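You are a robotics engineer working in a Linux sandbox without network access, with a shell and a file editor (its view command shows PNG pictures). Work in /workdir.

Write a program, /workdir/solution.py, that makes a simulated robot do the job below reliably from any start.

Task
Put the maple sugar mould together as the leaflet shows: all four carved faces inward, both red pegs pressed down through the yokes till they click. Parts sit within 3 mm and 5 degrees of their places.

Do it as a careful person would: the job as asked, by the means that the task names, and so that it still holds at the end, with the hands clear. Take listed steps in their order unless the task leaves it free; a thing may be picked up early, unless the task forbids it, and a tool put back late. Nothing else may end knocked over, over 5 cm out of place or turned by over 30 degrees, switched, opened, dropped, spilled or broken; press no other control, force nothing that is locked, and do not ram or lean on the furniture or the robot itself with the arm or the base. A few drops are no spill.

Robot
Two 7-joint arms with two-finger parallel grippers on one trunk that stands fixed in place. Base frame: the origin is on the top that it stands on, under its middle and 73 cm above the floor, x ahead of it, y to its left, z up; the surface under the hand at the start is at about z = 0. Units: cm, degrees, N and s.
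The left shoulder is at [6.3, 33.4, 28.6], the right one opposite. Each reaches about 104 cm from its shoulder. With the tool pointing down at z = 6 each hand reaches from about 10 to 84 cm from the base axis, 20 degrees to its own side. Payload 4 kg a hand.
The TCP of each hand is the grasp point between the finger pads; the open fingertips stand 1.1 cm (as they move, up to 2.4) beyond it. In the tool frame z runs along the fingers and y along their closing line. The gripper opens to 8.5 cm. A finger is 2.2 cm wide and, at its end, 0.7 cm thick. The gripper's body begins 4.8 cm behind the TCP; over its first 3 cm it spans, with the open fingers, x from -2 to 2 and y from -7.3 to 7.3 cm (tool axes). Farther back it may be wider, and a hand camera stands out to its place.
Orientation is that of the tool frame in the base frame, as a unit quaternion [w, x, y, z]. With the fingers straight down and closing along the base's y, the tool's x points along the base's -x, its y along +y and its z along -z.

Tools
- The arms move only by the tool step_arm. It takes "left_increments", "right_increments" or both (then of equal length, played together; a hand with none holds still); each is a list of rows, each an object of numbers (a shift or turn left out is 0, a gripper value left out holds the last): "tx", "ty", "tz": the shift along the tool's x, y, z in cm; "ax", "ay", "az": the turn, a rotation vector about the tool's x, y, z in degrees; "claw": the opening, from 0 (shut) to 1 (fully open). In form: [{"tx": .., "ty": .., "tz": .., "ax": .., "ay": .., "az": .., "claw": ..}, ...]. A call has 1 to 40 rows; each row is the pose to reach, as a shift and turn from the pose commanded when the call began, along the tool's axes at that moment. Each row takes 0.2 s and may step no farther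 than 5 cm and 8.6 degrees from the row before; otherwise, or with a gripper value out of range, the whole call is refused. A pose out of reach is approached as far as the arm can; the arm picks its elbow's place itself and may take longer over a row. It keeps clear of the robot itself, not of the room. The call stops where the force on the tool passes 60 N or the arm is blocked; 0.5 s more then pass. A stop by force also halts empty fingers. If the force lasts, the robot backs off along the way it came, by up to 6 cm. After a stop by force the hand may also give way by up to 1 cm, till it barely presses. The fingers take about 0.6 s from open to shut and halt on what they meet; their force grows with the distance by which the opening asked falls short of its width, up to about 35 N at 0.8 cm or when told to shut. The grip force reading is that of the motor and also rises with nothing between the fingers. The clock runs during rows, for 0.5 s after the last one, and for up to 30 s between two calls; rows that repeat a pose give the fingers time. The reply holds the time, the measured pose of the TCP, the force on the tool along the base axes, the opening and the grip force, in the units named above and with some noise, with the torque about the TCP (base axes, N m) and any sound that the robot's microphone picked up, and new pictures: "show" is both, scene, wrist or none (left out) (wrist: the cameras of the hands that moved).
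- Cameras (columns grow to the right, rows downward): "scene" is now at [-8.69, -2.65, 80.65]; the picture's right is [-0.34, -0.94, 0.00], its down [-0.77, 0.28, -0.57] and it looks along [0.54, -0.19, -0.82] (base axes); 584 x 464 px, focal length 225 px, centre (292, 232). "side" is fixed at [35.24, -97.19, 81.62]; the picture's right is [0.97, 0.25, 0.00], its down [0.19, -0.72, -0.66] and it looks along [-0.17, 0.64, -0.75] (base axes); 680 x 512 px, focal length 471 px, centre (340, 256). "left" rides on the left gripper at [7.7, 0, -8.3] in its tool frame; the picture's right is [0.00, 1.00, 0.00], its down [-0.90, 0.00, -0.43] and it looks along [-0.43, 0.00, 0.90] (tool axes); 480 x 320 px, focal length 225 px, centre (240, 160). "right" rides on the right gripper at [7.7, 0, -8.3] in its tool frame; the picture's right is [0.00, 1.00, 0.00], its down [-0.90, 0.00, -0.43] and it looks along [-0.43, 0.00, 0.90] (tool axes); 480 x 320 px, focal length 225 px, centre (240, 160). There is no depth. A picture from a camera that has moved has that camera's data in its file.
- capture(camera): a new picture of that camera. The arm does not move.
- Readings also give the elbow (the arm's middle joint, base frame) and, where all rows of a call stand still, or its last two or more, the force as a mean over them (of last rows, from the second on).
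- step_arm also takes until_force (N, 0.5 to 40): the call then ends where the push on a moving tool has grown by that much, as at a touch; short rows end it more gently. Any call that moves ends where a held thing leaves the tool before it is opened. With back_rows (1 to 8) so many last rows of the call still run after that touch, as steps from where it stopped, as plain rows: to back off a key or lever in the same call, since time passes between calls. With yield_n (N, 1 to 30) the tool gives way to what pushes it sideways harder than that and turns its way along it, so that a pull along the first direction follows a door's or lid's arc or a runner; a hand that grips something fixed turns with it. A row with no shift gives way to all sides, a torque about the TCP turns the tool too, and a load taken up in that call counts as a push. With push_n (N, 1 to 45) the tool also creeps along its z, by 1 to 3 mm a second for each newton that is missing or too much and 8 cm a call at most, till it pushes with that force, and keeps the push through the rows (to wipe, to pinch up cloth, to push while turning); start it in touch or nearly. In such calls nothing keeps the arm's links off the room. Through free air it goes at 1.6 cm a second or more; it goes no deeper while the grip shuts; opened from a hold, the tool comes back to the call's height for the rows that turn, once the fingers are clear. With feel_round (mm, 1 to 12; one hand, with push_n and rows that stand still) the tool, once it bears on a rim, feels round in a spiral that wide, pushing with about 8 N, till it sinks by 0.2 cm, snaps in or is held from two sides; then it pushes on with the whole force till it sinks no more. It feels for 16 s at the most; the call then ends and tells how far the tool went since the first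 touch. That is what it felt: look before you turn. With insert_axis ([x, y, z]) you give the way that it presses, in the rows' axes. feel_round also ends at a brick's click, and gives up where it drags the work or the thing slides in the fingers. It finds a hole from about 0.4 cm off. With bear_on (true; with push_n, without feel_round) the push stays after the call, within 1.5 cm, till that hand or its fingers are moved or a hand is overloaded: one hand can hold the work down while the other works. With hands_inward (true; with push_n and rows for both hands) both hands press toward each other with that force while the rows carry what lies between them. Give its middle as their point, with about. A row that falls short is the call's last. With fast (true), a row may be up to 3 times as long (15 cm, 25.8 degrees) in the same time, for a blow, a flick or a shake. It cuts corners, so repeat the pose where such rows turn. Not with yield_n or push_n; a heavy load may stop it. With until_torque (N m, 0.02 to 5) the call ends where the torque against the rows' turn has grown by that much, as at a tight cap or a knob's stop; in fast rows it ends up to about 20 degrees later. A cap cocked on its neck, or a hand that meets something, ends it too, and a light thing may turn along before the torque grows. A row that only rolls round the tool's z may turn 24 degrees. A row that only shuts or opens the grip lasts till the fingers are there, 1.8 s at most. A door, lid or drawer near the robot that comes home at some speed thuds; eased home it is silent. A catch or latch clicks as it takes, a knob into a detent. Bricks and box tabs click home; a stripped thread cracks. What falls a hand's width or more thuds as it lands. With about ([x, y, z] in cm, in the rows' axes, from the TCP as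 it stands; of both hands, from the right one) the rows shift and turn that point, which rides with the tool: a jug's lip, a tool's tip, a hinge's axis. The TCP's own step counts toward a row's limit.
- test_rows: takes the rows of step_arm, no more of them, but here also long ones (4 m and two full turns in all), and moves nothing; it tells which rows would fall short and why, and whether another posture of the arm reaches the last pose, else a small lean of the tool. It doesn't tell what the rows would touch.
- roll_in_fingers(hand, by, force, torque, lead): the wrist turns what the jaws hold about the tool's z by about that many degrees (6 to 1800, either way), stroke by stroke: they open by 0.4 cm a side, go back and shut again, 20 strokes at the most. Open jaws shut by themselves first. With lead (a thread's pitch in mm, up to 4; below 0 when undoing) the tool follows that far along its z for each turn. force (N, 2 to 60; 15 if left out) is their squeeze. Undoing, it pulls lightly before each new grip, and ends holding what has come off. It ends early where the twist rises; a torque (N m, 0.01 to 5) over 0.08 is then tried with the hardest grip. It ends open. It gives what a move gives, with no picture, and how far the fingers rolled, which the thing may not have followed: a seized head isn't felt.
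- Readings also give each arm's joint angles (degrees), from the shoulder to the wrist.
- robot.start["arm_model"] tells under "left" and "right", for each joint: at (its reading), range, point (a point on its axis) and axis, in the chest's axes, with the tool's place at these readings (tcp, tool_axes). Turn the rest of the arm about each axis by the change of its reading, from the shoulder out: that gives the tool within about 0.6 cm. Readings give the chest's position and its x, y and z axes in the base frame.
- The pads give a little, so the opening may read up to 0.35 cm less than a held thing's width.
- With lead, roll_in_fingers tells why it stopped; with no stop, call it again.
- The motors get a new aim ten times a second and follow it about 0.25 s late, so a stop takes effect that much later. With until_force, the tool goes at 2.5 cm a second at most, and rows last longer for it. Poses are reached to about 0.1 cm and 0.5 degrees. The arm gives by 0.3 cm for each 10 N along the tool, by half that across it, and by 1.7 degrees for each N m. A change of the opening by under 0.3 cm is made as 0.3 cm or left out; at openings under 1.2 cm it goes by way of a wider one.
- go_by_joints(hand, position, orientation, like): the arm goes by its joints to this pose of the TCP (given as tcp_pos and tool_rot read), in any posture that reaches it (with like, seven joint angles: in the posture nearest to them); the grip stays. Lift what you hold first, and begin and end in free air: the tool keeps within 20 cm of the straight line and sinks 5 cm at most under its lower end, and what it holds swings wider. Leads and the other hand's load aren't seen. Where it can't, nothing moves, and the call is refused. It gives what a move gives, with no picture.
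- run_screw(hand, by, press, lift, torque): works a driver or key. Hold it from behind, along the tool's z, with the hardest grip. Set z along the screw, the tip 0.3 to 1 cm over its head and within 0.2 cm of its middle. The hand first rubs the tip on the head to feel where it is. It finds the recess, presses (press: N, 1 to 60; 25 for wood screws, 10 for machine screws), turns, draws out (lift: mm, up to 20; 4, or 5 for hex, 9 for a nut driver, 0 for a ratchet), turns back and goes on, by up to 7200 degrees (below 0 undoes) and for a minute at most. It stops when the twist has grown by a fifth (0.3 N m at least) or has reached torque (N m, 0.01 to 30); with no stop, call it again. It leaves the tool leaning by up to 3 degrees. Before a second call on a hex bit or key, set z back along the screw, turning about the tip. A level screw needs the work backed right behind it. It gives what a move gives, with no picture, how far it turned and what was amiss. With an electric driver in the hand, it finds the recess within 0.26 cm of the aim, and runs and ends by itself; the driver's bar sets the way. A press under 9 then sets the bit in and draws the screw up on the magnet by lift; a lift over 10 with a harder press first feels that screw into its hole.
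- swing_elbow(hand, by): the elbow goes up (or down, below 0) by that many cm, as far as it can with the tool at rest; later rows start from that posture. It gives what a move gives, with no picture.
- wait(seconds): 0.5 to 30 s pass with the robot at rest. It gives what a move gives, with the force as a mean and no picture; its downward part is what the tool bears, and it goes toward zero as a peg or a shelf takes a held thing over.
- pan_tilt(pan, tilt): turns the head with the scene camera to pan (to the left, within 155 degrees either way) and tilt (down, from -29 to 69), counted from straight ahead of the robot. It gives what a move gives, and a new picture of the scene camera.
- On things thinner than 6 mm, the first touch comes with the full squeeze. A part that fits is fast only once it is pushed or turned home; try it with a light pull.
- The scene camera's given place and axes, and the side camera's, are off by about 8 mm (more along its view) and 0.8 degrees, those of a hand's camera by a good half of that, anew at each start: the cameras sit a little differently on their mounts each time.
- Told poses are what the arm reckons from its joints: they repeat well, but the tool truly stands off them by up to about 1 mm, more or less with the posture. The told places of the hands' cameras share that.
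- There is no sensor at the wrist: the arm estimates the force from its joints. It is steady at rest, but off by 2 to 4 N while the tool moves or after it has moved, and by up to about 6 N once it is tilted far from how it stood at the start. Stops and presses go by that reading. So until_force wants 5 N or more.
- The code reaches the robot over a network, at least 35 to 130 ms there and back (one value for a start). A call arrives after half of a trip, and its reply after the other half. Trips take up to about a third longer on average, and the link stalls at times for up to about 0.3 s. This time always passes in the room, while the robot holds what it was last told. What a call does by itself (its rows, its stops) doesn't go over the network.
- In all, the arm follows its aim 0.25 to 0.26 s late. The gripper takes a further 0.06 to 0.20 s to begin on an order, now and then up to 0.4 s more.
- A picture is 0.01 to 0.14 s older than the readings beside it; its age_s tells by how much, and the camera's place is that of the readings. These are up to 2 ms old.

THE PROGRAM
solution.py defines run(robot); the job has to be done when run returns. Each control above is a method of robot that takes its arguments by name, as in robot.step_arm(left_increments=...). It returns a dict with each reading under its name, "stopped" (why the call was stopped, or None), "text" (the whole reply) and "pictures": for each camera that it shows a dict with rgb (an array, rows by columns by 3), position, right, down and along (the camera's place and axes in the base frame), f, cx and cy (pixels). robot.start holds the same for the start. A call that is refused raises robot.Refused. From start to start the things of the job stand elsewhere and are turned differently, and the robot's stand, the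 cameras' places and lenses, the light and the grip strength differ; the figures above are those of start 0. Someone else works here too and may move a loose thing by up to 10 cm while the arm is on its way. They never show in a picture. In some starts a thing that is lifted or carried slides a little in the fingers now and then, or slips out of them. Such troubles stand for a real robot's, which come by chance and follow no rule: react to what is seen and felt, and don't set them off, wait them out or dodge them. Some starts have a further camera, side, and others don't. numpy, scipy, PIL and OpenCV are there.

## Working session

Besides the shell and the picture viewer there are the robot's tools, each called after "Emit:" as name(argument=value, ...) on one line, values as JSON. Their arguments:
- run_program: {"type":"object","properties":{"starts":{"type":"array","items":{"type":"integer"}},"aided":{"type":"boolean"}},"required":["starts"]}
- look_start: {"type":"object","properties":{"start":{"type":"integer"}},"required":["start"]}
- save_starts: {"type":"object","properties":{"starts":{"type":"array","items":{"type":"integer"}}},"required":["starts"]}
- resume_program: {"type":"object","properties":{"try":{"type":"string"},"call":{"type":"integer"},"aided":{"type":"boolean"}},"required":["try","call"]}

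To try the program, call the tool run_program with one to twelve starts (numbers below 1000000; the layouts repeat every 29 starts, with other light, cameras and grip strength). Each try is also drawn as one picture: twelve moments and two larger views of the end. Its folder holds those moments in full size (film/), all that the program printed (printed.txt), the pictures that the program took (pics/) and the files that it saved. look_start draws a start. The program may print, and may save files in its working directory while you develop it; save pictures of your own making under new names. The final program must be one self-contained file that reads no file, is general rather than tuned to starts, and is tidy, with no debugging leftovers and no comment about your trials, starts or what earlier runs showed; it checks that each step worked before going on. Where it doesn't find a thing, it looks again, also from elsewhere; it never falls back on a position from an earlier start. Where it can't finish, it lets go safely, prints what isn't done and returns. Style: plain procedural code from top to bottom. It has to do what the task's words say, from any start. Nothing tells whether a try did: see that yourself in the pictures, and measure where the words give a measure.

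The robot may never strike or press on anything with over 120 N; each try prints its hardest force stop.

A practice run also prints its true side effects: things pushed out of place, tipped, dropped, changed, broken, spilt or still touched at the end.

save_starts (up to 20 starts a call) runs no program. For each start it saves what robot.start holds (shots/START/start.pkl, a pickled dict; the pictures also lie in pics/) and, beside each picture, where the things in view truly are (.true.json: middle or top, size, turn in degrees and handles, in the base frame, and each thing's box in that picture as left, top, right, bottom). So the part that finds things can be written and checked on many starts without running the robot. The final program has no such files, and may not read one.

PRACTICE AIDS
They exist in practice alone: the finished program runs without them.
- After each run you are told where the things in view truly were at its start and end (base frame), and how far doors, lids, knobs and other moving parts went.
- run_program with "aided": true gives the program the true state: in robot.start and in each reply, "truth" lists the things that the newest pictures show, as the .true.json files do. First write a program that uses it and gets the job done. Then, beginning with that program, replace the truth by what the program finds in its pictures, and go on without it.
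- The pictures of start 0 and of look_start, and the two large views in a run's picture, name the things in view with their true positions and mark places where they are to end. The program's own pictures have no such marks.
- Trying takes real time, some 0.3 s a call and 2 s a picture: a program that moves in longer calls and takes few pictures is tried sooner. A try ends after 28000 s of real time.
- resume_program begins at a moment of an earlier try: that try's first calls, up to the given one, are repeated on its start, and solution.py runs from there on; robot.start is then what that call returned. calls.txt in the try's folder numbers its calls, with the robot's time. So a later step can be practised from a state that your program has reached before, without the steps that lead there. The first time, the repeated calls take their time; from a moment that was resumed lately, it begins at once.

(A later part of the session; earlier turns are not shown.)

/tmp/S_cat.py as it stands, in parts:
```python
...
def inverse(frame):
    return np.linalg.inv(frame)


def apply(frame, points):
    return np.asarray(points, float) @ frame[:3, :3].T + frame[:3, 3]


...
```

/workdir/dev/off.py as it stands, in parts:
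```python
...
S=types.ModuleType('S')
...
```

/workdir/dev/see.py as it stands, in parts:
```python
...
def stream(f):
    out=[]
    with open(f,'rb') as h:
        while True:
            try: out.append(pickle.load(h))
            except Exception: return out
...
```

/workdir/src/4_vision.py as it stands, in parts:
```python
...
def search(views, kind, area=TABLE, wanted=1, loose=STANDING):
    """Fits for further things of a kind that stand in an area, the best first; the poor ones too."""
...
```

```bash
cd /workdir && cat src/7_work.py dev/devtail.py dev/drops.py dev/build.sh
```

```text
# ---------------------------------------------------------------- taking a part


def true_tool(view, wanted):
    """The pose to ask for so that the tool comes to the wanted one, going by what a fit made of this view."""
    return tool_pose(view["hand"]) @ inverse(view_tool(view)) @ wanted


def step_down_to(hand, target):
    """The arm ignores very small changes of its aim, so each aim is reached from a little above."""
    return move(hand, raised(target, 0.4), target, stride=1.5)


def come_above(hand, posture):
    """Takes a hand to where its work begins, by way of its parking place if need be."""
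    arrived = make_room(hand) and travel(hand, posture)
    if arrived is None:
        arrived = park(hand) and travel(hand, posture)
    STATE["no way"] = arrived is None
    return arrived


def check_around(view):
    """Tells whether the loose things in a picture still stand where they did."""
    things = [thing for thing in loose_ones(*LOOSE, "tumbler") if np.linalg.norm(thing["pose"][:3, 3] - eye(view)[:3, 3]) < 42]
    before = [thing["pose"] for thing in things]
    fit([dict(view)], [(thing, NUDGED) for thing in things], (4, 3, 2))
    for thing, frame in zip(things, before):
        thing["pose"] = frame
    note("around", [(t["kind"], round(t["match"], 2), int(t["count"])) for t in things if t["count"] > 60])
    return is_as_known(things, 0.25)


def refit(view, thing, spread=NUDGED):
    """Brings a loose part's pose up to date; tells whether it is still about where it was."""
    before = thing["pose"]
    fit([view], [(thing, spread)], (6, 4, 3, 2, 1.5))
    note("refit", thing["kind"], twist(inverse(before) @ thing["pose"]), thing["match"], thing["count"])
    return thing["match"] > 0.35 and is_as_known([thing], 0.45 if thing["kind"] == "peg" else 0.6)


def is_held(thing):
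    return width(thing["hand"]) > thing["width"] - 0.6


def pick(thing, grip):
    """Takes a part and lifts it clear of everything; tells whether it is in the hand."""
    hand, (thing["pose"], posture, rise) = grip["hand"], grip["stops"][0]
    set_opening(hand, grip["width"] + 1.6)
    if not come_above(hand, posture):
        return False
    view = look(hand)
    if not (refit(view, thing) and check_around(view)):
        return False
    for height in (4, 0):
        target = true_tool(view, raised(thing["pose"] @ grip["tool"], height))
        if not move(hand, raised(target, 1.5), target, stride=0.6, until_force=10):
            return False
        view = look(hand)
        if not refit(view, thing, SETTLED) and (height or thing["match"] < 0.2):
            return False
    set_opening(hand, 0)
    off = twist(inverse(view_tool(view)) @ thing["pose"] @ grip["tool"])
    note("picked", off, width(hand))
    if abs(width(hand) - grip["width"]) > 0.45:
        set_opening(hand, grip["width"] + 1.6)
        return False
    held = pose(off[:3] * [1, 0, 1], off[3:] * [0, 1, 0]) @ inverse(grip["tool"])
    thing.update(hand=hand, gripped=held, held=held, width=grip["width"])
    start = tool_pose(hand)
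    move(hand, raised(start, 3), stride=0.6) and move(hand, raised(start, rise), stride=1.5)
    return is_held(thing)


def find_slide(views, thing):
    """Finds whether a part has slid or turned between the pads."""
    pads = pose((0, 0, fingertip(thing["width"]) - 0.7))

    def fit_from(x, z, angle):
        thing["held"] = pads @ pose((x, 0, z), (0, angle, 0)) @ inverse(pads) @ thing["gripped"]
        fit([dict(view, told=view["told"] @ view["jitter"], jitter=np.eye(4)) for view in views], [(thing, SLID)])
        skin = apply(pose_in(views[0], thing), SHAPES[thing["kind"]]["skin"])
        is_free = not any(is_inside(apply(inverse(part["pose"]), skin), SHAPES[part["kind"]]["solids"], 0.25).any()
                          for part in of_kind("base") + placed_parts())
        return is_free * thing["match"] * thing["count"] / (thing["count"] + 30), thing["count"], thing["held"]

    fits = [fit_from(0, 0, 0)]
    if thing["match"] < 0.72:
        fits += [fit_from(*start) for start in grid((-0.6, 0, 0.6), (-0.6, 0, 0.6, 1.2), range(-18, 19, 6))]
    merit, count, held = max(fits, key=lambda entry: entry[0] + 0.06 * (entry is fits[0]))
    slide = twist(held @ inverse(thing["gripped"]))
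    slid = merit > 0.45 and farthest(thing["kind"], held, thing["gripped"]) > 0.2
    note("SLID" if slid else "held", slide, merit, fits[0][0], count, len(fits))
    if slid:
        thing["gripped"] = pose(slide[:3] * [1, 0, 1], slide[3:] * [0, 1, 0]) @ thing["gripped"]


def look_at_held(thing, may_slide=True):
    """The working hand's picture, after the part and the mould were fitted to it and to the watching hand's."""
    views = [look(thing["hand"])]
    if thing["watched"]:
        views.append(dict(look(other_hand(thing["hand"])), partner=views[0]))
    if may_slide:
        fit_mould(views)
        find_slide(views, thing)
    thing["held"] = thing["gripped"]
    fit_mould(views, [(thing, WATCHED if thing["watched"] else FIRM)])
    return views[0]


def let_go(thing, play, rise):
    """Opens the fingers a little and takes the hand straight up."""
    hand = thing["hand"]
    thing.update(pose=tool_pose(hand) @ thing["held"], hand=None)
    set_opening(hand, thing["width"] + play)
    start = tool_pose(hand)
    return move(hand, raised(start, 2.5), stride=0.6) and move(hand, raised(start, rise), stride=1.5)


def put_down(thing, grip):
    """Sets a held part on the table; tells whether it stands there as meant."""
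    hand, (frame, posture, rise) = thing["hand"], grip["stops"][-1]
    if not (come_above(hand, posture) and is_held(thing)):
        return False
    thing["watched"] = watch(thing, rise)
    if not (is_held(thing) and check_around(look_at_held(thing))):
        return False
    target = frame @ inverse(thing["held"])
    if not (move(hand, raised(target, 1), stride=1, until_force=8) and is_held(thing)):
        return False
    move(hand, raised(target, -0.2), stride=0.1, until_force=6)
    note("put down", tool_pose(hand)[2, 3] - target[2, 3])
    if not is_held(thing) or tool_pose(hand)[2, 3] > target[2, 3] + 0.6:
        return False
    let_go(thing, 1.6, rise)
    thing["pose"] = frame
    return refit(look(hand), thing)


def push_clear(part):
    """Pushes a part that can't be taken where it lies to where there is more room; tells whether there was a way."""
    plan = plan_push(part)
    if not plan:
        return False
    hand, tool, posture, shift, on_top = plan
    note("PUSH", hand, twist(tool), shift, on_top)
    STATE["trying"] = [(hand, tool)]
    set_opening(hand, 0)
    if come_above(hand, posture) and refit(look(hand), part) and move(hand, raised(tool, 1), stride=0.6, until_force=8):
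        touched = not move(hand, raised(tool, -0.6 * on_top), stride=0.15, until_force=6)
        if touched == on_top:
            start = raised(tool_pose(hand), -0.3 * on_top)
            move(hand, start, pose(shift) @ start, stride=0.4, until_force=15 + 10 * on_top)
            note("pushed", tool_pose(hand)[:3, 3] - tool[:3, 3], force(hand))
            move(hand, pose(-0.5 * unit(shift) + [0, 0, on_top]) @ tool_pose(hand))
    return True


# ---------------------------------------------------------------- putting a part in its place

# How high above its place a part first has to fit between the others.
ENTRY = {"side": 0.8, "end": 5.8, "yoke": 1.0, "peg": 7.7}
# A part that stands no higher than this above its place is caught by it, and settles when it is let go.
ENGAGED = {"side": 0.4, "end": 0.7, "yoke": 0.68, "peg": 0.5}
# Changes of the aim for one try after another: along the part's x and y, and about its z.
TRIES = [(0, 0, 0), (0.08, 0, 0), (-0.08, 0, 0), (0, 0.07, 0), (0, -0.07, 0), (0.04, 0, 0.6), (-0.04, 0, -0.6),
         (0.1, 0.08, 0), (-0.1, -0.08, 0), (0.1, -0.08, 0), (-0.1, 0.08, 0), (0.18, 0, 0), (-0.18, 0, 0)]


def seat_for(kind, goal):
    """Where a part has to enter, going by how the parts that take it stand."""
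    if kind == "side":
        return goal
    if kind == "peg":
        holes = [apply(yoke["pose"], (0, 0, 3)) for yoke in of_kind("yoke")]
        hole = min(holes, key=lambda hole: np.linalg.norm(hole - goal[:3, 3]))
        return pose((*(hole - goal[:3, 3])[:2], 0)) @ goal
    slots = []
    for side in of_kind("side"):
        along = apply(inverse(base_pose() @ side["place"]), goal[:3, 3])[0]
        slots.append(apply(inverse(goal) @ side["pose"], (along, 0, 6.6)))
    (x, y, _), (length, skew, _) = (slots[0] + slots[1]) / 2, slots[0] - slots[1]
    return goal @ pose((x, y, 0), (0, 0, np.degrees(np.arctan(skew / length))))


def look_at_work(thing, may_slide=True):
    """The working hand's picture after a fit; None if the part or the mould is no longer there."""
    if not is_held(thing):
        return None
    view = look_at_held(thing, may_slide)
    note("mould", [(round(t["match"], 2), int(t["count"])) for t in of_kind("base") + placed_parts() + [thing]], twist(thing["held"] @ inverse(thing["gripped"])))
    others = [part for part in placed_parts() if part["kind"] != "peg"]
    return view if is_as_known(of_kind("base"), 0.4) and is_as_known(others, 0.25) else None


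def put_in(thing, grip, place):
    """Lowers a held part into its place and lets go; tells whether it sits there."""
    hand, kind, (goal, posture, rise) = thing["hand"], thing["kind"], grip["stops"][-1]
    goal = inverse(base_pose()) @ goal
    entry = ENTRY[kind] - PROUD * (kind == "peg")
    if not (come_above(hand, posture) and is_held(thing)):
        return False
    thing["watched"] = watch(thing, rise)
    view = look_at_work(thing)
    for number, (x, y, yaw) in enumerate(TRIES):
        for height in (1.6, 0.9)[number > 0:] + (0.5,):
            if not view:
                return False
            wanted = seat_for(kind, base_pose() @ goal) @ pose((x, y, entry + height), (0, 0, yaw))
            note("miss", twist(inverse(view_tool(view) @ thing["held"]) @ wanted))
            target = true_tool(view, wanted @ inverse(thing["held"]))
            view = step_down_to(hand, target) and (look_at_work(thing) if height > 0.5 else view)
        start = tool_pose(hand)
        note("last", twist(inverse(start @ thing["held"]) @ target @ thing["held"]))
        if view and move(hand, raised(start, -1.0), stride=0.1, until_force=7):
            move(hand, raised(start, -0.6 - entry), stride=0.25, until_force=8)
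        view = look_at_work(thing, may_slide=start[2, 3] - tool_pose(hand)[2, 3] < 2)
        if not view:
            return False
        off = inverse(base_pose() @ goal) @ view_tool(view) @ thing["held"]
        lift = (apply(off, SHAPES[kind]["skin"]) - SHAPES[kind]["skin"])[:, 2]
        note("down", number, twist(off), lift.max(), force(hand))
        if np.abs(lift).max() < ENGAGED[kind]:
            break
        view = move(hand, raised(start, 1.2), stride=0.5) and look_at_work(thing)
    else:
        return False
    let_go(thing, 0.7, rise)
    thing["place"] = place
    refind_mould([look(each) for each in HANDS if each == hand or thing["watched"]])
    return thing["place"] is place


def press(peg):
    """Presses a peg down with the shut fingertips; tells whether it has clicked home."""
    options = touches(apply(base_pose() @ peg["place"], (0, 0, 9.5)), thing_obstacles([peg]), 7)
    if not options:
        return False
    _, hand, tool, posture = options[0]
    STATE["trying"] = [(hand, tool)]
    tool = inverse(base_pose()) @ tool
    set_opening(hand, 0)
    if not come_above(hand, posture):
        return False
    view = look(hand)
    fit_mould([view])
    if not is_as_known(of_kind("base"), 0.5):
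        return False
    home = true_tool(view, base_pose() @ tool)
    step_down_to(hand, raised(home, 1.6))
    for preload, stir in ((0, 0), (0, 0.15), (0.4, 0.3)):
        move(hand, raised(home, -0.3), stride=0.1, until_force=6)
        note("touch", tool_pose(hand)[2, 3] - home[2, 3], force(hand))
        if stir:
            touch = raised(tool_pose(hand), -0.1)
            move(hand, *(pose(stir * way) @ touch for way in np.tile(around(8), (2, 1))), raised(touch, -preload))
        move(hand, raised(tool_pose(hand), -2.4), stride=0.1, until_force=38)
        height = tool_pose(hand)[2, 3] - home[2, 3]
        peg["clicked"] = any(sound in STATE["reading"]["text"] for sound in ("snap", "click")) or stir > 0 and abs(height) < 0.2
        note("pressed", height, force(hand), peg["clicked"])
        move(hand, raised(home, 1.2), stride=0.5)
        if peg["clicked"]:
            break
    move(hand, raised(home, 7))
    return peg["clicked"]


# ---------------------------------------------------------------- the job

MOST_STEPS, MOST_FAILURES = 70, 14


def next_step():
    """Does the next thing that the mould needs; tells whether that went as meant."""
    for peg in placed_parts():
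        if peg["kind"] == "peg" and not peg["clicked"] and not held_parts():
            return press(peg)
    kind = next(kind for kind in PLACES if free_places(kind))
    for part in loose_ones(kind):
        if not part["faced"]:
            find_carving(part)
    fallen = [part for part in loose_ones(kind) if is_fallen(part)]
    for parts in [held_parts()] if held_parts() else [[part] for part in fallen] + [loose_ones(kind)]:
        plan = plan_move(kind, parts)
        if plan:
            break
        note("NO PLAN", kind)
        if any(push_clear(part) for part in parts if not part["hand"]):
            break
    if not plan:
        return False
    part, grip, place = plan
    note("plan", kind, grip["hand"], grip["cost"], twist(grip["tool"]), "stage" if place is None else "mould", twist(grip["stops"][-1][0]))
    STATE["trying"] = [(grip["hand"], stop[0] @ grip["tool"]) for stop in grip["stops"]]
    if not (part["hand"] or pick(part, grip)):
        return False
    return put_down(part, grip) if place is None else put_in(part, grip, place)


def back_off():
    """After a failure: notes where it was and what fell, and takes the hands up from among the things."""
    STATE["shunned"] += STATE["trying"]
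    hands = [hand for hand, _ in STATE["trying"][:1]]
    last = STATE["spots"][-1] if STATE["spots"] else base_pose()[:3, 3]
    STATE["spots"].append(np.r_[tool_pose(hands[0])[:2, 3], 0] if hands else last + 8 * around(5)[2 * len(STATE["spots"]) % 5])
    forget([part for part in held_parts() if not is_held(part)])
    for hand in hands:
        move(hand, raised(tool_pose(hand), max(0, 21 - tool_pose(hand)[2, 3])), stride=1.5)


def is_done():
    return not any(map(free_places, PLACES)) and all(peg["clicked"] for peg in of_kind("peg"))


def work():
    """Goes step by step, and looks at everything anew after each failure."""
    sure, failures = False, 0
    for _ in range(MOST_STEPS):
        STATE.update({"trying": [], "no way": False})
        if not sure:
            sure = find_everything()
            failures += not sure
        elif is_done():
            refind_mould(look_round(base_pose()[:3, 3], 34))
            if is_done():
                return
            back_off()
            sure = False
        elif not next_step():
            note("FAILED")
            back_off()
            failures += 1
            is_over_mould = held_parts() and np.linalg.norm(STATE["spots"][-1] - base_pose()[:3, 3]) < 14
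            sure = STATE["no way"] or is_over_mould and refind_mould([look(hand) for hand in HANDS])
        if failures > STOP_AFTER:
            return


def clear_hands():
    """Sets down what is still held, on a free spot or else right below, and parks both hands."""
    for part in held_parts():
        hand, grip = part["hand"], move_anywhere(part)
        if grip:
            put_down(part, grip)
        if part["hand"]:
            drop = lowest(part["kind"], tool_pose(hand) @ part["held"])
            move(hand, raised(tool_pose(hand), -drop), stride=0.5, until_force=6)
            let_go(part, 1.6, CARRY)
    for hand in HANDS:
        make_room(hand)


def run(robot):
    get_ready(robot)
    for stage in (work, clear_hands):
        try:
            stage()
        except robot.Refused as refusal:
            print("The robot refused a move:", refusal)
    for kind in PLACES:
        if free_places(kind):
            print(f"Not done: {len(free_places(kind))} of the 2 {kind}s not in place.")
    if not all(peg["clicked"] for peg in placed_parts() if peg["kind"] == "peg"):
        print("Not done: a peg has not clicked.")
    if is_done():
        print("The mould is together.")


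# ---- dev only
import pickle, time, copy
np.set_printoptions(precision=3, suppress=True, linewidth=200)
LOG, CALLS = [], [0]
def note(*a):
    LOG.append(f"[{CALLS[0]} {STATE['reading']['time']:.0f}s] " + " ".join(f"{x:.3f}" if isinstance(x, float) else str(x).replace("np.float64", "") for x in a))
    open("log.txt", "a").write(LOG[-1] + "\n")
_call, _look, _run = call, look, run
def snapshot():
    return copy.deepcopy({k: v for k, v in STATE.items() if k not in ("robot", "reading")})
def call(control, **k):
    pickle.dump(snapshot(), STATES); STATES.flush()
    try:
        r = _call(control, **k)
    except STATE["robot"].Refused as e:
        CALLS[0] += 1; note("REFUSED", control, str(e)[:150], *([joints(k["hand"]), np.array(k["like"])] if "like" in k else [])); raise
    CALLS[0] += 1
    if control == "capture":
        pickle.dump((CALLS[0], k["camera"], r["pictures"][k["camera"]], {a: b for a, b in STATE["reading"].items() if a not in ("pictures", "truth")} | {"truth": r.get("truth")}, snapshot()), PICS); PICS.flush()
    else:
        if r["stopped"]: note("STOP", control, r["stopped"][:120])
        for line in r["text"].split("\n"):
            if "sound" in line or "heard" in line or "out of reach" in line: note("SOUND", line[:160])
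    return r
def run(robot):
    global PICS, STATES
    PICS, STATES = open("pics.pkl", "wb"), open("states.pkl", "wb")
    t0 = time.process_time()
    _run(robot)
    note("cpu", time.process_time() - t0)
STOP_AFTER = 7


# ---- dev only: lets parts fall on purpose, to practise the recovery
STOP_AFTER = 14
FATE, DROPPED = {}, []
_move, _gbj, _pick, _law = move, go_by_joints, pick, look_at_work
def pick(thing, grip):
    if "rng" not in FATE: FATE["rng"] = np.random.default_rng(int(abs(STATE["robot"].start["left_tcp_pos"][0]) * 1000) + SALT)
    r = FATE["rng"]; FATE["how"] = None
    if r.random() < CHANCE[thing["kind"]] and DROPPED.count(thing["kind"]) < 1:
        FATE.update(how=r.choice(["lift", "travel", "above"], p=WHERE), z=(thing["pose"] @ grip["tool"])[2, 3] + r.uniform(4, 12), share=r.random(), n=r.integers(1, 4))
    return _pick(thing, grip)
def drop(hand):
    r = FATE["rng"]; part = held_parts()[0]; DROPPED.append(part["kind"]); how = FATE["how"]; FATE["how"] = None
    tilt = dict(ax=float(np.clip(r.normal(0, 3), -2.9, 2.9)), ay=float(np.clip(r.normal(0, 3), -2.9, 2.9)))
    if how == "above": tilt = {k: v * 0.3 for k, v in tilt.items()}
    step(hand, [tilt, {k: 2 * v for k, v in tilt.items()}])
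    note("DROP left the tool", how, part["kind"], tool_pose(hand)[:3, 3])
    step(hand, [{"claw": min(1, (width(hand) + 1.5) / 8.5)}] * 5); step(hand, [{"claw": 0}] * 3)
def move(hand, *targets, **k):
    if FATE.get("how") == "lift" and is_holding(hand) and targets[-1][2, 3] > FATE["z"]:
        _move(hand, raised(targets[-1], FATE["z"] - targets[-1][2, 3]), **k); drop(hand); return False
    return _move(hand, *targets, **k)
def go_by_joints(hand, posture, splits=2):
    if FATE.get("how") == "travel" and is_holding(hand) and splits == 2:
        _gbj(hand, joints(hand) + FATE["share"] * (posture - joints(hand)), 1); drop(hand); return False
    return _gbj(hand, posture, splits)
def look_at_work(thing, *a, **k):
    if FATE.get("how") == "above":
        FATE["n"] -= 1
        if FATE["n"] == 0: drop(thing["hand"])
    return _law(thing, *a, **k)
_ns = next_step
def next_step():
    global STOP_AFTER
    if STATE["reading"]["time"] > 2600: STOP_AFTER = -1; print("TIME CAP"); return False
    return _ns()
SALT, CHANCE, WHERE = 1, dict(side=0.3, end=0.35, yoke=0.35, peg=0.4), [0.3, 0.35, 0.35]
#!/bin/bash
cd /workdir; cat src/*.py dev/devtail.py "$@" > solution.py; python3 -c "import solution"
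```

```bash
cd /workdir && ls runs | tail -30; cat dev/lg.sh dev/ev.sh dev/see.py dev/case.py; W=170 dev/lg.sh 015_start20 780 950 | grep -v -E "held|mould" | head -90
```

```text
011_start5
011_start6
011_start7
011_start8
011_start9
012_start14
012_start16
012_start17
012_start18
012_start19
012_start20
012_start21
012_start22
013_start14
013_start16
013_start17
013_start18
014_start16
015_start0
015_start11
015_start19
015_start2
015_start20
015_start21
015_start22
015_start23
015_start25
015_start26
015_start28
015_start3
#!/bin/bash
# lg.sh RUN [from to]: short log
awk -v a=${2:-0} -v b=${3:-99999} '{n=substr($1,2)+0; if(n>=a&&n<=b) print}' $1/log.txt | grep -v -E "\] (${X:-around|mould|miss|refit|last|found|seated\?|carving|picked|touch|pressed|placed|held|watch})" | sed -E 's/ +/ /g; s/step_arm stopped in row/row/; s/: the force on the tool changed.*//' | cut -c1-${W:-150}
#!/bin/bash
# ev.sh RUN [from to]: events only
awk -v a=${2:-0} -v b=${3:-99999} '{n=substr($1,2)+0; if(n>=a&&n<=b) print}' $1/log.txt | grep -E "plan |PUSH|pushed|NO PLAN|DROP|left the|FAILED|DOUBT|REFUSED|TIME|passed|blocked|${P:-zzzz}" | sed -E 's/ +/ /g; s/([0-9]\.[0-9])[0-9]+/\1/g; s/; the commanded.*//' | cut -c1-${W:-130}
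# see.py run_dir call... [-s scale] [-c cols] [-n no overlay] : pictures of a try with the program's belief after the picture
import sys,pickle,numpy as np,cv2
sys.path.insert(0,'/workdir/dev')
from off import *
def stream(f):
    out=[]
    with open(f,'rb') as h:
        while True:
            try: out.append(pickle.load(h))
            except Exception: return out
def restore(state,reading):
    S.STATE.clear();S.STATE.update(state);S.STATE['reading']=reading
if __name__=='__main__':
    a=sys.argv[1:]; sc=1.3; cols=2; over=True
    if '-s' in a: i=a.index('-s'); sc=float(a[i+1]); del a[i:i+2]
    if '-c' in a: i=a.index('-c'); cols=int(a[i+1]); del a[i:i+2]
    if '-n' in a: a.remove('-n'); over=False
    P=stream(a[0]+'/pics.pkl'); ST=stream(a[0]+'/states.pkl')
    if len(a)==1: print([(p[0],p[1][0]) for p in P]); sys.exit()
    ims=[]
    for c in map(int,a[1:]):
        n,hand,pic,reading,state=min(P,key=lambda p:abs(p[0]-c))
        after=ST[n] if n<len(ST) else state
        restore(after,reading)
        v=S.make_view(hand,pic)
        if '-z' in sys.argv: pass
        im=draw(v,[t for t in S.STATE['things'] if t['kind'] not in('leaflet',)] if over else [],sc=sc,cover=False).copy()
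        cv2.putText(im,f'{n} {hand}',(4,16),0,.55,(0,255,255),1); ims.append(im)
    sheet(ims,min(cols,len(ims)),'/tmp/a.png')
import sys; sys.path.insert(0,'/workdir/dev')
from off import *
def case(name):
    V,st,kind=pickle.load(open(glob.glob(f'/tmp/cases/*{name}*')[0],'rb'))
    for v in V:
        for k in('image','tint','red'): v[k]=v[k].astype(np.float32)
    S.STATE.clear(); S.STATE.update(st)
    for t in S.STATE["things"]:
        if t["place"] is not None: t["place"] = next(q for q in S.PLACES[t["kind"]] if np.allclose(q, t["place"]))
    return V,kind
def crops(V,c,things=(),n=4,img=None,sc=2.2,w=190,h=140):
    ims=[]
    for v in sorted((v for v in V if S.is_in_sight(v,c[None],[])[0]),key=lambda v:np.linalg.norm(S.eye(v)[:3,3]-c))[:n]:
        im=draw(dict(v,image=img(v)) if img else v,things,sc=sc,cover=False); u=S.project(v,c)[0]; x,y=int((479-u[0])*sc),int((319-u[1])*sc); im=np.pad(im,((h,h),(w,w),(0,0))); ims.append(im[y:y+2*h,x:x+2*w])
    return ims
if __name__=='__main__':
    ims=[]
    for name in sys.argv[1:]:
        V,kind=case(name); ims+=crops(V,S.base_pose()[:3,3]+[0,0,5])
    sheet(ims,4,'/tmp/a.png')awk: fatal: cannot open file `015_start20/log.txt' for reading: No such file or directory
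```

```bash
cd /workdir && X="held|mould|around|watch|miss|last" W=170 dev/lg.sh runs/015_start20 780 950 | head -70; for r in runs/015_start2 ; do grep -E "plan yoke|down " $r/log.txt | sed -E 's/ +/ /g' | cut -c1-150 | head -70; done
```

```text
[788 2308s] STOP row 22 (right hand)
[790 2308s] down 0 [ 0.038 -0.031 0.106 0.012 0.156 -0.373] 0.115 [0.9 3.5 1.2]
[795 2313s] seated? end [ 0.039 -0.035 -0.094 -0.783 1.124 0.155] 0.742 0.856 210.000
[795 2313s] seated? end [-0.032 -0.261 0.017 -1.469 0.537 0.124] 0.807 0.802 180.300
[799 2331s] refit yoke [-0.103 0.001 -0. 0.001 -0. -0.337] 0.921 179.400
[801 2336s] refit yoke [-0.055 0.01 -0. -0.001 0.001 0.151] 0.845 179.100
[803 2338s] refit yoke [-0.068 0.005 -0. -0. -0.001 -0.051] 0.767 125.800
[804 2339s] picked [-0.068 0.024 0.066 0.214 0.033 0.143] 2.000
[812 2358s] SLID [ 0.096 -0.001 -0.163 0.01 0.467 -0.021] 0.788 0.788 201.600 1
[820 2365s] STOP row 9 (left hand)
[822 2365s] down 0 [-0.011 0.017 1.027 0.161 0.098 0.718] 1.040 [ 1.1 -0.4 1.5]
[830 2373s] STOP row 11 (left hand)
[832 2373s] down 1 [ 0.103 -0.004 1.045 0.184 0.165 0.729] 1.064 [-0.2 -0.8 1.4]
[840 2380s] STOP row 8 (left hand)
[842 2380s] down 2 [-0.088 0.014 1.268 -0.191 0.243 0.587] 1.295 [ 0.9 -1.2 0.4]
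[850 2387s] STOP row 10 (left hand)
[852 2387s] down 3 [ 0.013 0.077 1.036 -0.236 0.128 0.617] 1.052 [ 0.8 -0.8 1.3]
[860 2394s] STOP row 10 (left hand)
[862 2394s] down 4 [-0.012 -0.001 1.043 0.219 -0.131 0.155] 1.060 [ 2. -2.4 3.7]
[873 2403s] SLID [ 0.291 -0.012 -0.083 0.007 -6.403 0.026] 0.742 0.255 161.500 85
[873 2403s] down 5 [-0.023 -0.034 0.724 -0.032 6.159 0.735] 1.325 [-0.7 -1.3 9.8]
[881 2412s] STOP row 9 (left hand)
[883 2412s] down 6 [-0.009 -0.048 1.089 0.055 -0.494 0.012] 1.138 [0.3 0.3 0. ]
[891 2419s] STOP row 8 (left hand)
[893 2419s] down 7 [ 0.026 0.098 1.108 -0.183 0.045 0.279] 1.115 [ 0.1 -0.2 1.1]
[901 2426s] STOP row 10 (left hand)
[903 2426s] down 8 [-0.094 -0.01 1.092 0.12 -0.235 0.052] 1.117 [ 0. -1.1 -0.1]
[911 2433s] STOP row 8 (left hand)
[913 2433s] down 9 [ 0.088 -0.051 1.114 0.097 -0.253 0.567] 1.140 [ 0.3 -1. 1.1]
[921 2439s] STOP row 4 (left hand)
[923 2439s] down 10 [-0.151 0.131 1.492 0.055 -0.214 0.1 ] 1.514 [1. 0.1 2.3]
[932 2448s] STOP row 4 (left hand)
[934 2448s] SLID [ 0.062 -0.009 0.023 0.006 -2.196 0.039] 0.715 0.715 140.500 1
[934 2448s] down 11 [0.037 0.052 0.588 0.144 2.423 0.176] 0.828 [-1.6 -1.2 -1. ]
[942 2454s] STOP row 6 (left hand)
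[944 2454s] SLID [ 0.03 -0.019 0.012 0.005 -1.244 0.029] 0.742 0.742 171.200 1
[944 2454s] down 12 [-0.184 -0.019 1.631 -0.165 1.075 0.591] 1.739 [-0.2 0.3 1.2]
[947 2456s] FAILED
[950 2458s] seated? end [ 0.034 -0.098 -0.004 -0.858 -0.013 1.314] 0.849 0.831 129.000
[950 2458s] seated? end [ 0.129 0.221 -0.109 0.336 -2.072 -1.834] 0.871 0.832 163.000
[94 248s] down 0 [ 0.009 -0.024 0.055 -0.086 0.083 0.081] 0.070 [ 2.3 -3.1 3.5]
[126 300s] down 0 [-0.042 -0.021 0.541 0.306 -0.561 -0.099] 0.643 [ 0.7 0.7 -1.7]
[136 307s] down 1 [ 0.028 0.044 0.716 0.059 0.204 -0.034] 0.753 [-0.5 -0.3 1.9]
[147 316s] down 2 [-0.084 -0.011 0.03 -0.058 0.26 0.246] 0.076 [1.1 3.8 2.7]
[183 378s] down 0 [ 0.065 0.019 0.039 0.194 -0.306 0.115] 0.057 [-1.4 0.6 4.7]
[265 596s] plan yoke left 22.761 [ -5.45 0. 3.186 -180. 0. 0. ] mould [ 15.316 -2.095 6.002 -0.013 -0.038 160.831]
[329 800s] plan yoke left 21.841 [ -5.45 0. 3.186 0. 180. 0. ] mould [ 15.307 -2.092 6.008 -0.026 -0.057 160.811]
[349 853s] plan yoke left 24.649 [ -5.398 -0.006 3.146 -0.009 179.573 0.014] mould [ 20.281 12.054 6.017 -0.023 -0.066 160.736]
[365 873s] down 0 [ 0.032 -0.052 0.491 0.192 -4.431 0.696] 0.926 [-0.3 2.5 8.5]
[375 880s] down 1 [ 0.001 -0.036 1.066 -0.159 -0.007 -0.268] 1.069 [0.1 0.2 1.7]
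[385 887s] down 2 [-0.112 -0.05 0.974 0.282 0.469 0.009] 1.024 [-0.4 -1.1 1.2]
[395 894s] down 3 [-0.076 0.04 1.066 -0.053 0.375 0.05 ] 1.104 [-0.5 0.7 2.4]
[405 901s] down 4 [-0.069 -0.065 1.054 -0.053 0.417 0.043] 1.096 [-1.6 0.6 1.8]
[415 908s] down 5 [-0.051 0.006 1.051 -0.208 0.486 0.577] 1.102 [-0.5 1.1 1.5]
[425 914s] down 6 [-0.092 -0.042 1.071 0.133 0.242 -0.762] 1.097 [-1.2 0.9 2.6]
[435 921s] down 7 [0.034 0.101 1.06 0.165 0.3 0.105] 1.092 [-0.9 -0.7 2.1]
[445 928s] down 8 [-0.206 -0.104 1.067 -0.22 0.115 -0.387] 1.082 [-2. 0.3 2. ]
[455 934s] down 9 [ 0.024 -0.099 1.028 -0.007 0.419 -0.102] 1.069 [-1.9 -0.1 0.1]
[465 942s] down 10 [-0.163 -0.058 1.108 -0.004 -0.048 -0.069] 1.113 [-1.1 -0.5 2.4]
[475 948s] down 11 [ 0.113 -0.026 0.903 0.152 0.059 -0.118] 0.912 [-0.3 -0.1 2.1]
[485 956s] down 12 [-0.24 -0.088 0.901 0.162 0.154 -0.019] 0.919 [-0.2 0.4 1.5]
[491 960s] plan yoke left 67.891 [ -5.283 -0.006 3.305 0.041 -175.854 -0.013] mould [ 15.107 -2.406 5.924 -0.025 -0.274 160.557]
[507 981s] down 0 [-0.054 -0.018 0.182 -0.183 1.204 0.185] 0.303 [0.1 0.4 1.5]
[512 985s] plan yoke left 21.992 [ -5.45 0. 3.186 -180. 0. 0. ] mould [ 20.182 11.776 5.975 -0.018 -0.301 160.543]
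[539 1031s] down 0 [-0.093 -0.048 -0.04 -0.171 -0.309 0.174] -0.007 [-1.3 1. 2.8]
[571 1094s] down 0 [ 0.075 0.017 0.187 -0.047 0.339 -0.054] 0.193 [-0.8 -0.3 7.6]
[613 1191s] down 0 [ 0.071 0.058 0.081 0.059 -0.055 -0.043] 0.082 [-2.3 -1.2 5.3]
```

```bash
cd /workdir && cat > dev/ys.py <<'E'
import sys; sys.path.insert(0,'/workdir/dev')
from see import *
import re
np.set_printoptions(precision=2,suppress=True,linewidth=200)
for run in sys.argv[1:]:
    ST=stream(run+'/states.pkl'); kind=None; rows=[]
    for l in open(run+'/log.txt'):
        if ' plan ' in l: kind=l.split()[3]; 
        m=re.match(r'\[(\d+) \d+s\] down (\d+) \[([^\]]*)\] (\S+)',l)
        if m and kind=='yoke':
            n=int(m[1]); st=ST[min(n,len(ST)-1)]
            base=[t for t in st['things'] if t['kind']=='base'][0]['pose']
            y=[t for t in st['things'] if t['hand']]
            sides=[t for t in st['things'] if t['kind']=='side' and t['place'] is not None]
            if len(sides)<2: continue
            top=sorted([S.apply(S.inverse(base)@s['pose'],(0,0,6)) for s in sides],key=lambda p:-p[1])
            print(run[5:],n,m[2],np.array(m[3].split(),float),m[4],'sides x',np.array([top[0][0],top[1][0]]),'y',np.array([top[0][1]-3.4,top[1][1]+3.4]))
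E
OMP_NUM_THREADS=1 python3 dev/ys.py runs/015_start2 runs/015_start20 | cut -c1-160
```

```text
015_start2 365 0 [ 0.03 -0.05  0.49  0.19 -4.43  0.7 ] 0.926 sides x [-0.01  0.03] y [ 0.01 -0.23]
015_start2 375 1 [ 0.   -0.04  1.07 -0.16 -0.01 -0.27] 1.069 sides x [0.02 0.  ] y [-0.02  0.03]
015_start2 385 2 [-0.11 -0.05  0.97  0.28  0.47  0.01] 1.024 sides x [0.01 0.01] y [0.02 0.02]
015_start2 395 3 [-0.08  0.04  1.07 -0.05  0.38  0.05] 1.104 sides x [0.01 0.01] y [0.04 0.03]
015_start2 405 4 [-0.07 -0.07  1.05 -0.05  0.42  0.04] 1.096 sides x [0.01 0.01] y [0.04 0.03]
015_start2 415 5 [-0.05  0.01  1.05 -0.21  0.49  0.58] 1.102 sides x [0.01 0.02] y [0.03 0.04]
015_start2 425 6 [-0.09 -0.04  1.07  0.13  0.24 -0.76] 1.097 sides x [0.01 0.  ] y [0.04 0.02]
015_start2 435 7 [0.03 0.1  1.06 0.17 0.3  0.1 ] 1.092 sides x [0.01 0.  ] y [-0.01  0.  ]
015_start2 445 8 [-0.21 -0.1   1.07 -0.22  0.12 -0.39] 1.082 sides x [0. 0.] y [0.   0.02]
015_start2 455 9 [ 0.02 -0.1   1.03 -0.01  0.42 -0.1 ] 1.069 sides x [ 0. -0.] y [-0.01  0.02]
015_start2 465 10 [-0.16 -0.06  1.11 -0.   -0.05 -0.07] 1.113 sides x [-0.01  0.  ] y [0.13 0.02]
015_start2 475 11 [ 0.11 -0.03  0.9   0.15  0.06 -0.12] 0.912 sides x [ 0. -0.] y [-0.02  0.01]
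015_start2 485 12 [-0.24 -0.09  0.9   0.16  0.15 -0.02] 0.919 sides x [0.01 0.  ] y [0.01 0.04]
015_start2 507 0 [-0.05 -0.02  0.18 -0.18  1.2   0.18] 0.303 sides x [-0.05 -0.02] y [-0.01  0.  ]
015_start2 539 0 [-0.09 -0.05 -0.04 -0.17 -0.31  0.17] -0.007 sides x [-0.03 -0.01] y [0.05 0.02]
015_start20 822 0 [-0.01  0.02  1.03  0.16  0.1   0.72] 1.040 sides x [-0.04 -0.02] y [ 0.   -0.03]
015_start20 832 1 [ 0.1  -0.    1.04  0.18  0.17  0.73] 1.064 sides x [-0.02 -0.01] y [ 0.01 -0.03]
015_start20 842 2 [-0.09  0.01  1.27 -0.19  0.24  0.59] 1.295 sides x [-0.05 -0.01] y [-0.02 -0.03]
015_start20 852 3 [ 0.01  0.08  1.04 -0.24  0.13  0.62] 1.052 sides x [-0.03 -0.01] y [-0.02 -0.03]
015_start20 862 4 [-0.01 -0.    1.04  0.22 -0.13  0.15] 1.060 sides x [-0.03 -0.01] y [-0.   -0.03]
015_start20 873 5 [-0.02 -0.03  0.72 -0.03  6.16  0.73] 1.325 sides x [ 0.   -0.02] y [0.01 0.04]
015_start20 883 6 [-0.01 -0.05  1.09  0.06 -0.49  0.01] 1.138 sides x [-0.06 -0.03] y [-0.04 -0.03]
015_start20 893 7 [ 0.03  0.1   1.11 -0.18  0.04  0.28] 1.115 sides x [-0.05 -0.03] y [-0.04 -0.01]
015_start20 903 8 [-0.09 -0.01  1.09  0.12 -0.23  0.05] 1.117 sides x [-0.04 -0.04] y [-0.05 -0.04]
015_start20 913 9 [ 0.09 -0.05  1.11  0.1  -0.25  0.57] 1.140 sides x [-0.03 -0.05] y [0.04 0.03]
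015_start20 923 10 [-0.15  0.13  1.49  0.06 -0.21  0.1 ] 1.514 sides x [-0.03 -0.02] y [-0.03  0.  ]
015_start20 934 11 [0.04 0.05 0.59 0.14 2.42 0.18] 0.828 sides x [-0.03 -0.02] y [0.01 0.02]
015_start20 944 12 [-0.18 -0.02  1.63 -0.17  1.07  0.59] 1.739 sides x [-0.04 -0.02] y [-0.02 -0.02]
015_start20 966 0 [-0.04  0.01  0.65 -0.49  0.19  0.41] 0.679 sides x [-0.06 -0.02] y [-0.09 -0.04]
```

```bash
cd /workdir && OMP_NUM_THREADS=1 python3 dev/see.py runs/015_start20 831 832 841 842 -s 1.6 -n
```

```text
(no output)
```

View /tmp/a.png

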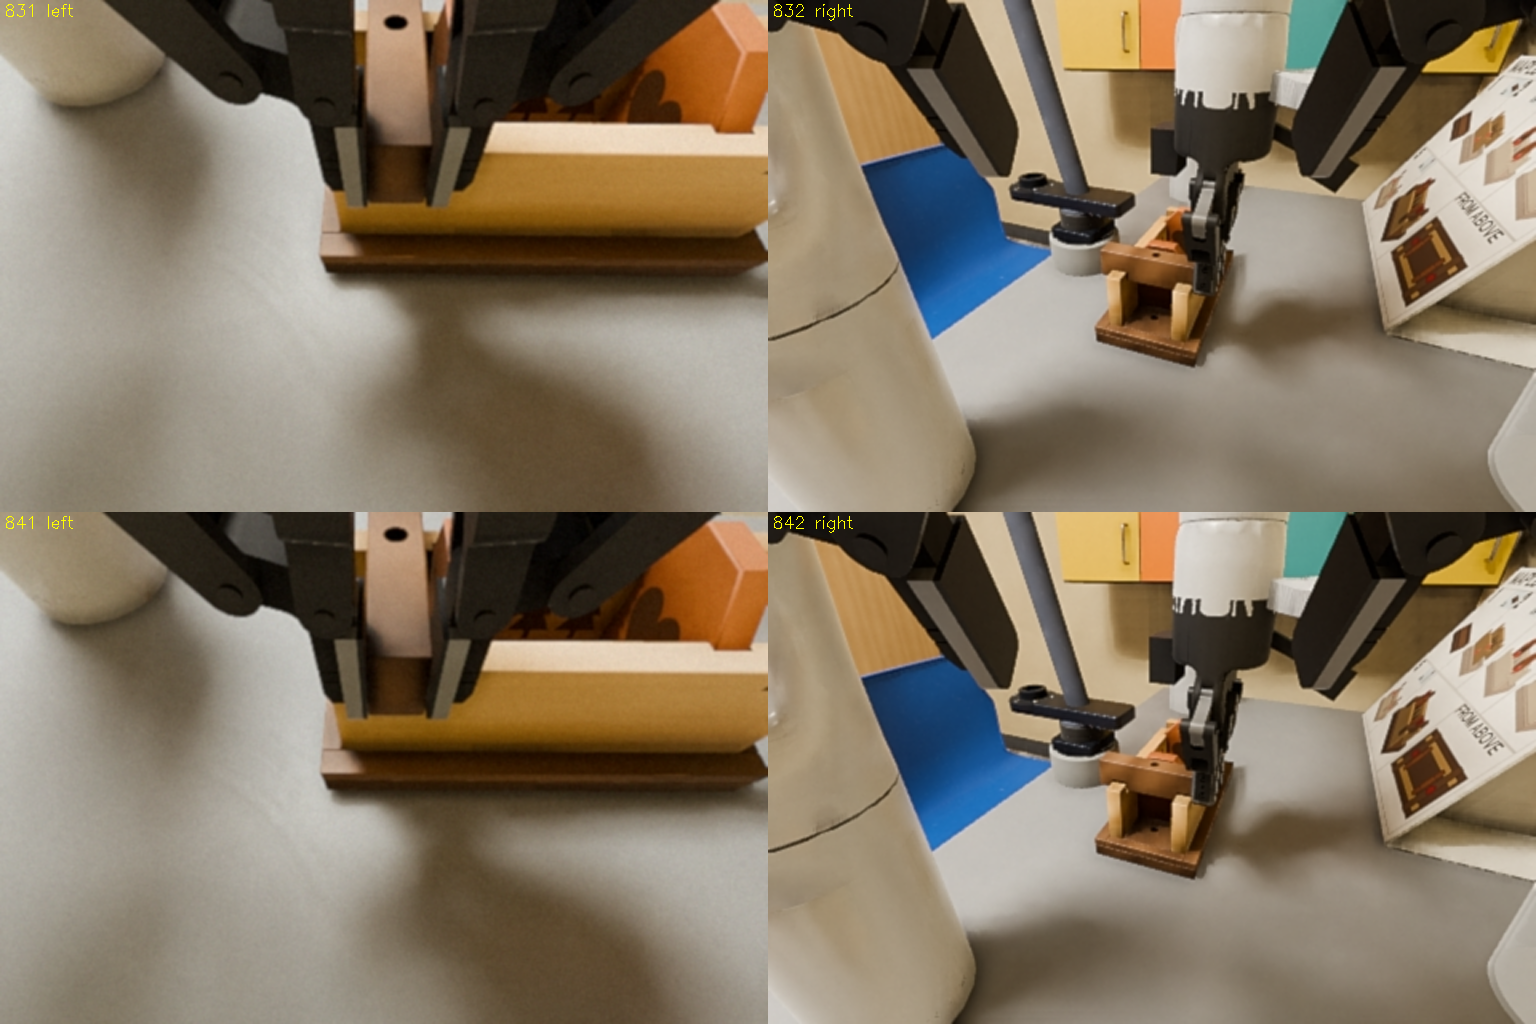

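```bash
cd /workdir && X="around|watch|held" W=170 dev/lg.sh runs/015_start20 810 845; grep -l feel_round runs/*/calls.txt | head; python3 - <<'E'
import glob,re,collections
res=collections.defaultdict(list)
for f in sorted(glob.glob('runs/01[0-5]*/log.txt')):
    kind=None;last=None
    for l in open(f):
        if ' plan ' in l:
            if last is not None: res[kind].append(last)
            kind=l.split()[3];last=None
        m=re.search(r'\] down (\d+)',l)
        if m: last=int(m[1])+1
    if last is not None: res[kind].append(last)
for k,v in res.items(): print(k,len(v),sorted(collections.Counter(v).items()))
E
```

```text
[812 2358s] SLID [ 0.096 -0.001 -0.163 0.01 0.467 -0.021] 0.788 0.788 201.600 1
[812 2358s] mould [((0.8), 483), ((0.91), 253), ((0.81), 90), ((0.94), 406), ((0.8), 80), ((0.9), 202)] [ 0.019 0. -0.018 0.011 0.109 -0.016]
[812 2358s] miss [-0.299 -0.058 -3.936 0.083 0.823 -0.103]
[815 2360s] mould [((0.87), 434), ((0.87), 211), ((0.62), 36), ((0.92), 228), ((0.87), 54), ((0.91), 193)] [ 0.019 0.005 -0.023 0.011 0.18 0.009]
[815 2360s] miss [ 0.028 -0.027 -0.662 -0.308 -0.021 0.124]
[818 2361s] mould [((0.82), 410), ((0.88), 199), ((0.7), 54), ((0.91), 203), ((0.85), 49), ((0.9), 196)] [-0.001 0.002 -0.002 0.011 0.158 0.01 ]
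[818 2361s] miss [ 0.03 -0.055 -0.441 0.19 -0.163 0.242]
[819 2363s] last [ 0.078 -0.005 0.051 -0.146 0.077 0.014]
[820 2365s] STOP row 9 (left hand)
[822 2365s] mould [((0.75), 400), ((0.9), 176), ((0.67), 57), ((0.94), 156), ((0.72), 25), ((0.86), 175)] [-0.003 -0. 0.004 0.011 0.119 0.006]
[822 2365s] down 0 [-0.011 0.017 1.027 0.161 0.098 0.718] 1.040 [ 1.1 -0.4 1.5]
[825 2367s] mould [((0.84), 435), ((0.86), 214), ((0.55), 21), ((0.92), 222), ((0.81), 57), ((0.9), 195)] [ 0.023 -0.001 -0.024 0.011 0.296 0.02 ]
[825 2367s] miss [ 0.103 0.099 -0.772 -0.104 0.105 -0.186]
[828 2369s] mould [((0.83), 411), ((0.89), 193), ((0.71), 54), ((0.91), 199), ((0.82), 48), ((0.89), 193)] [-0.002 0.001 -0. 0.01 0.118 0.021]
[828 2369s] miss [ 0.002 -0.118 -0.372 -0.166 -0.046 0.248]
[829 2370s] last [ 0.038 0.025 -0.043 -0.169 -0.047 -0.21 ]
[830 2373s] STOP row 11 (left hand)
[832 2373s] mould [((0.8), 399), ((0.9), 194), ((0.61), 57), ((0.93), 153), ((0.73), 27), ((0.86), 171)] [ 0.004 -0.002 -0.007 0.011 -0.018 0.002]
[832 2373s] down 1 [ 0.103 -0.004 1.045 0.184 0.165 0.729] 1.064 [-0.2 -0.8 1.4]
[835 2375s] mould [((0.8), 437), ((0.88), 217), ((0.55), 21), ((0.89), 222), ((0.79), 57), ((0.89), 197)] [ 0.026 -0.008 -0.025 0.012 0.105 0.043]
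[835 2375s] miss [-0.101 0.094 -0.892 0.275 -0.055 -0.012]
[838 2376s] mould [((0.79), 416), ((0.89), 188), ((0.72), 56), ((0.92), 203), ((0.84), 50), ((0.87), 197)] [ 0.013 -0.003 -0.02 0.01 0.019 0.032]
[838 2376s] miss [ 0.001 -0.049 -0.371 -0.276 0.023 0.031]
[839 2377s] last [ 0.005 -0.021 -0.044 0.174 -0.222 0.029]
[840 2380s] STOP row 8 (left hand)
[842 2380s] mould [((0.82), 404), ((0.87), 184), ((0.68), 57), ((0.92), 162), ((0.73), 29), ((0.85), 179)] [-0.01 -0.003 0.01 0.009 -0.153 0.019]
[842 2380s] down 2 [-0.088 0.014 1.268 -0.191 0.243 0.587] 1.295 [ 0.9 -1.2 0.4]
[845 2381s] mould [((0.82), 439), ((0.88), 212), ((0.53), 30), ((0.91), 222), ((0.82), 57), ((0.92), 201)] [ 0.02 -0.008 -0.023 0.012 0.03 0.048]
[845 2381s] miss [ 0.101 0.025 -0.846 0.223 -0.083 0.088]
side 73 [(1, 67), (2, 3), (3, 1), (10, 2)]
end 64 [(1, 51), (2, 4), (3, 1), (10, 8)]
yoke 51 [(1, 31), (2, 8), (3, 4), (4, 2), (5, 1), (6, 1), (10, 2), (13, 2)]
peg 41 [(1, 35), (2, 4), (3, 2)]
```

```bash
cd /workdir && python3 - <<'E'
import glob,re,collections
for f in sorted(glob.glob('runs/01[0-5]*/log.txt')):
    kind=None;last=None;drop=False;at=None
    def flush():
        if last is not None and last>=3: print(f[5:-8],kind,at,last,'after drop' if drop else '')
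    for l in open(f):
        if ' plan ' in l:
            flush(); kind=l.split()[3];last=None; at=l.split()[0]
        if 'left the' in l: drop=True
        m=re.search(r'\] down (\d+)',l)
        if m: last=int(m[1])+1
    flush()
E
cat dev/resume.py; cat dev/stats.py
```

```text
010_start2 side [91 10 
010_start2 side [181 10 
010_start27 yoke [233 10 
010_start27 yoke [391 6 
011_start1 yoke [192 3 
011_start10 yoke [200 3 
011_start10 yoke [254 10 
011_start12 end [152 3 
011_start12 yoke [205 4 
011_start12 yoke [269 3 
011_start14 end [160 10 
011_start14 end [282 10 
011_start14 end [393 10 
011_start14 end [504 10 
011_start14 end [626 10 
011_start14 end [748 10 
011_start14 end [860 10 
011_start14 end [972 10 
011_start24 yoke [227 3 
011_start5 yoke [315 4 after drop
011_start7 yoke [207 5 
013_start17 peg [675 3 after drop
013_start18 peg [391 3 after drop
015_start2 side [99 3 
015_start2 yoke [349 13 after drop
015_start20 yoke [795 13 after drop


# ---- dev only: carries on with the beliefs of an earlier try
def get_ready(robot):
    with open(f"/workdir/runs/{FROM[0]}/states.pkl", "rb") as h:
        for _ in range(FROM[1] + 1): state = pickle.load(h)
    STATE.update(state); STATE.update(robot=robot, reading=robot.start)
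    if "left_tcp_pos" not in robot.start: STATE["reading"] = robot.wait(seconds=0.5)
    for t in STATE["things"]:
        if t["place"] is not None: t["place"] = next(p for p in PLACES[t["kind"]] if np.allclose(p, t["place"]))
    CALLS[0] = FROM[1]
import sys,re,glob
for d in sys.argv[1:]:
    L=open(d+'/log.txt').read().split('\n'); out=[]; pick=None; tp=0; kind=''
    for l in L:
        m=re.match(r'\[(\d+) (\d+)s\] (.*)',l)
        if not m: continue
        n,t,s=int(m[1]),int(m[2]),m[3]
        if s.startswith('plan'): kind=s.split()[1]; out.append(kind[0]+('*' if 'stage' in s else ''))
        if s.startswith('picked'): pick,tp=n,t
        if 'left the tool' in s: out.append(f'<OUT+{n-pick}c/{t-tp}s>')
        if s.startswith('SLID'): out.append('~')
        if s.startswith('down') and not s.startswith('down 0'): out.append('.')
        if s.startswith('FAILED'): out.append('F')
        if s.startswith('NO PLAN'): out.append('NP')
        if s.startswith('DOUBT'): out.append('?'+s.split()[1])
        if s.startswith('pressed'): out.append('P' if 'True' in s else 'p!')
        if s.startswith('REFUSED'): out.append('R')
        if s.startswith('watch 0'): out.append('w0')
    print(d[5:],' '.join(out).replace(' .','.')[:230])
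```

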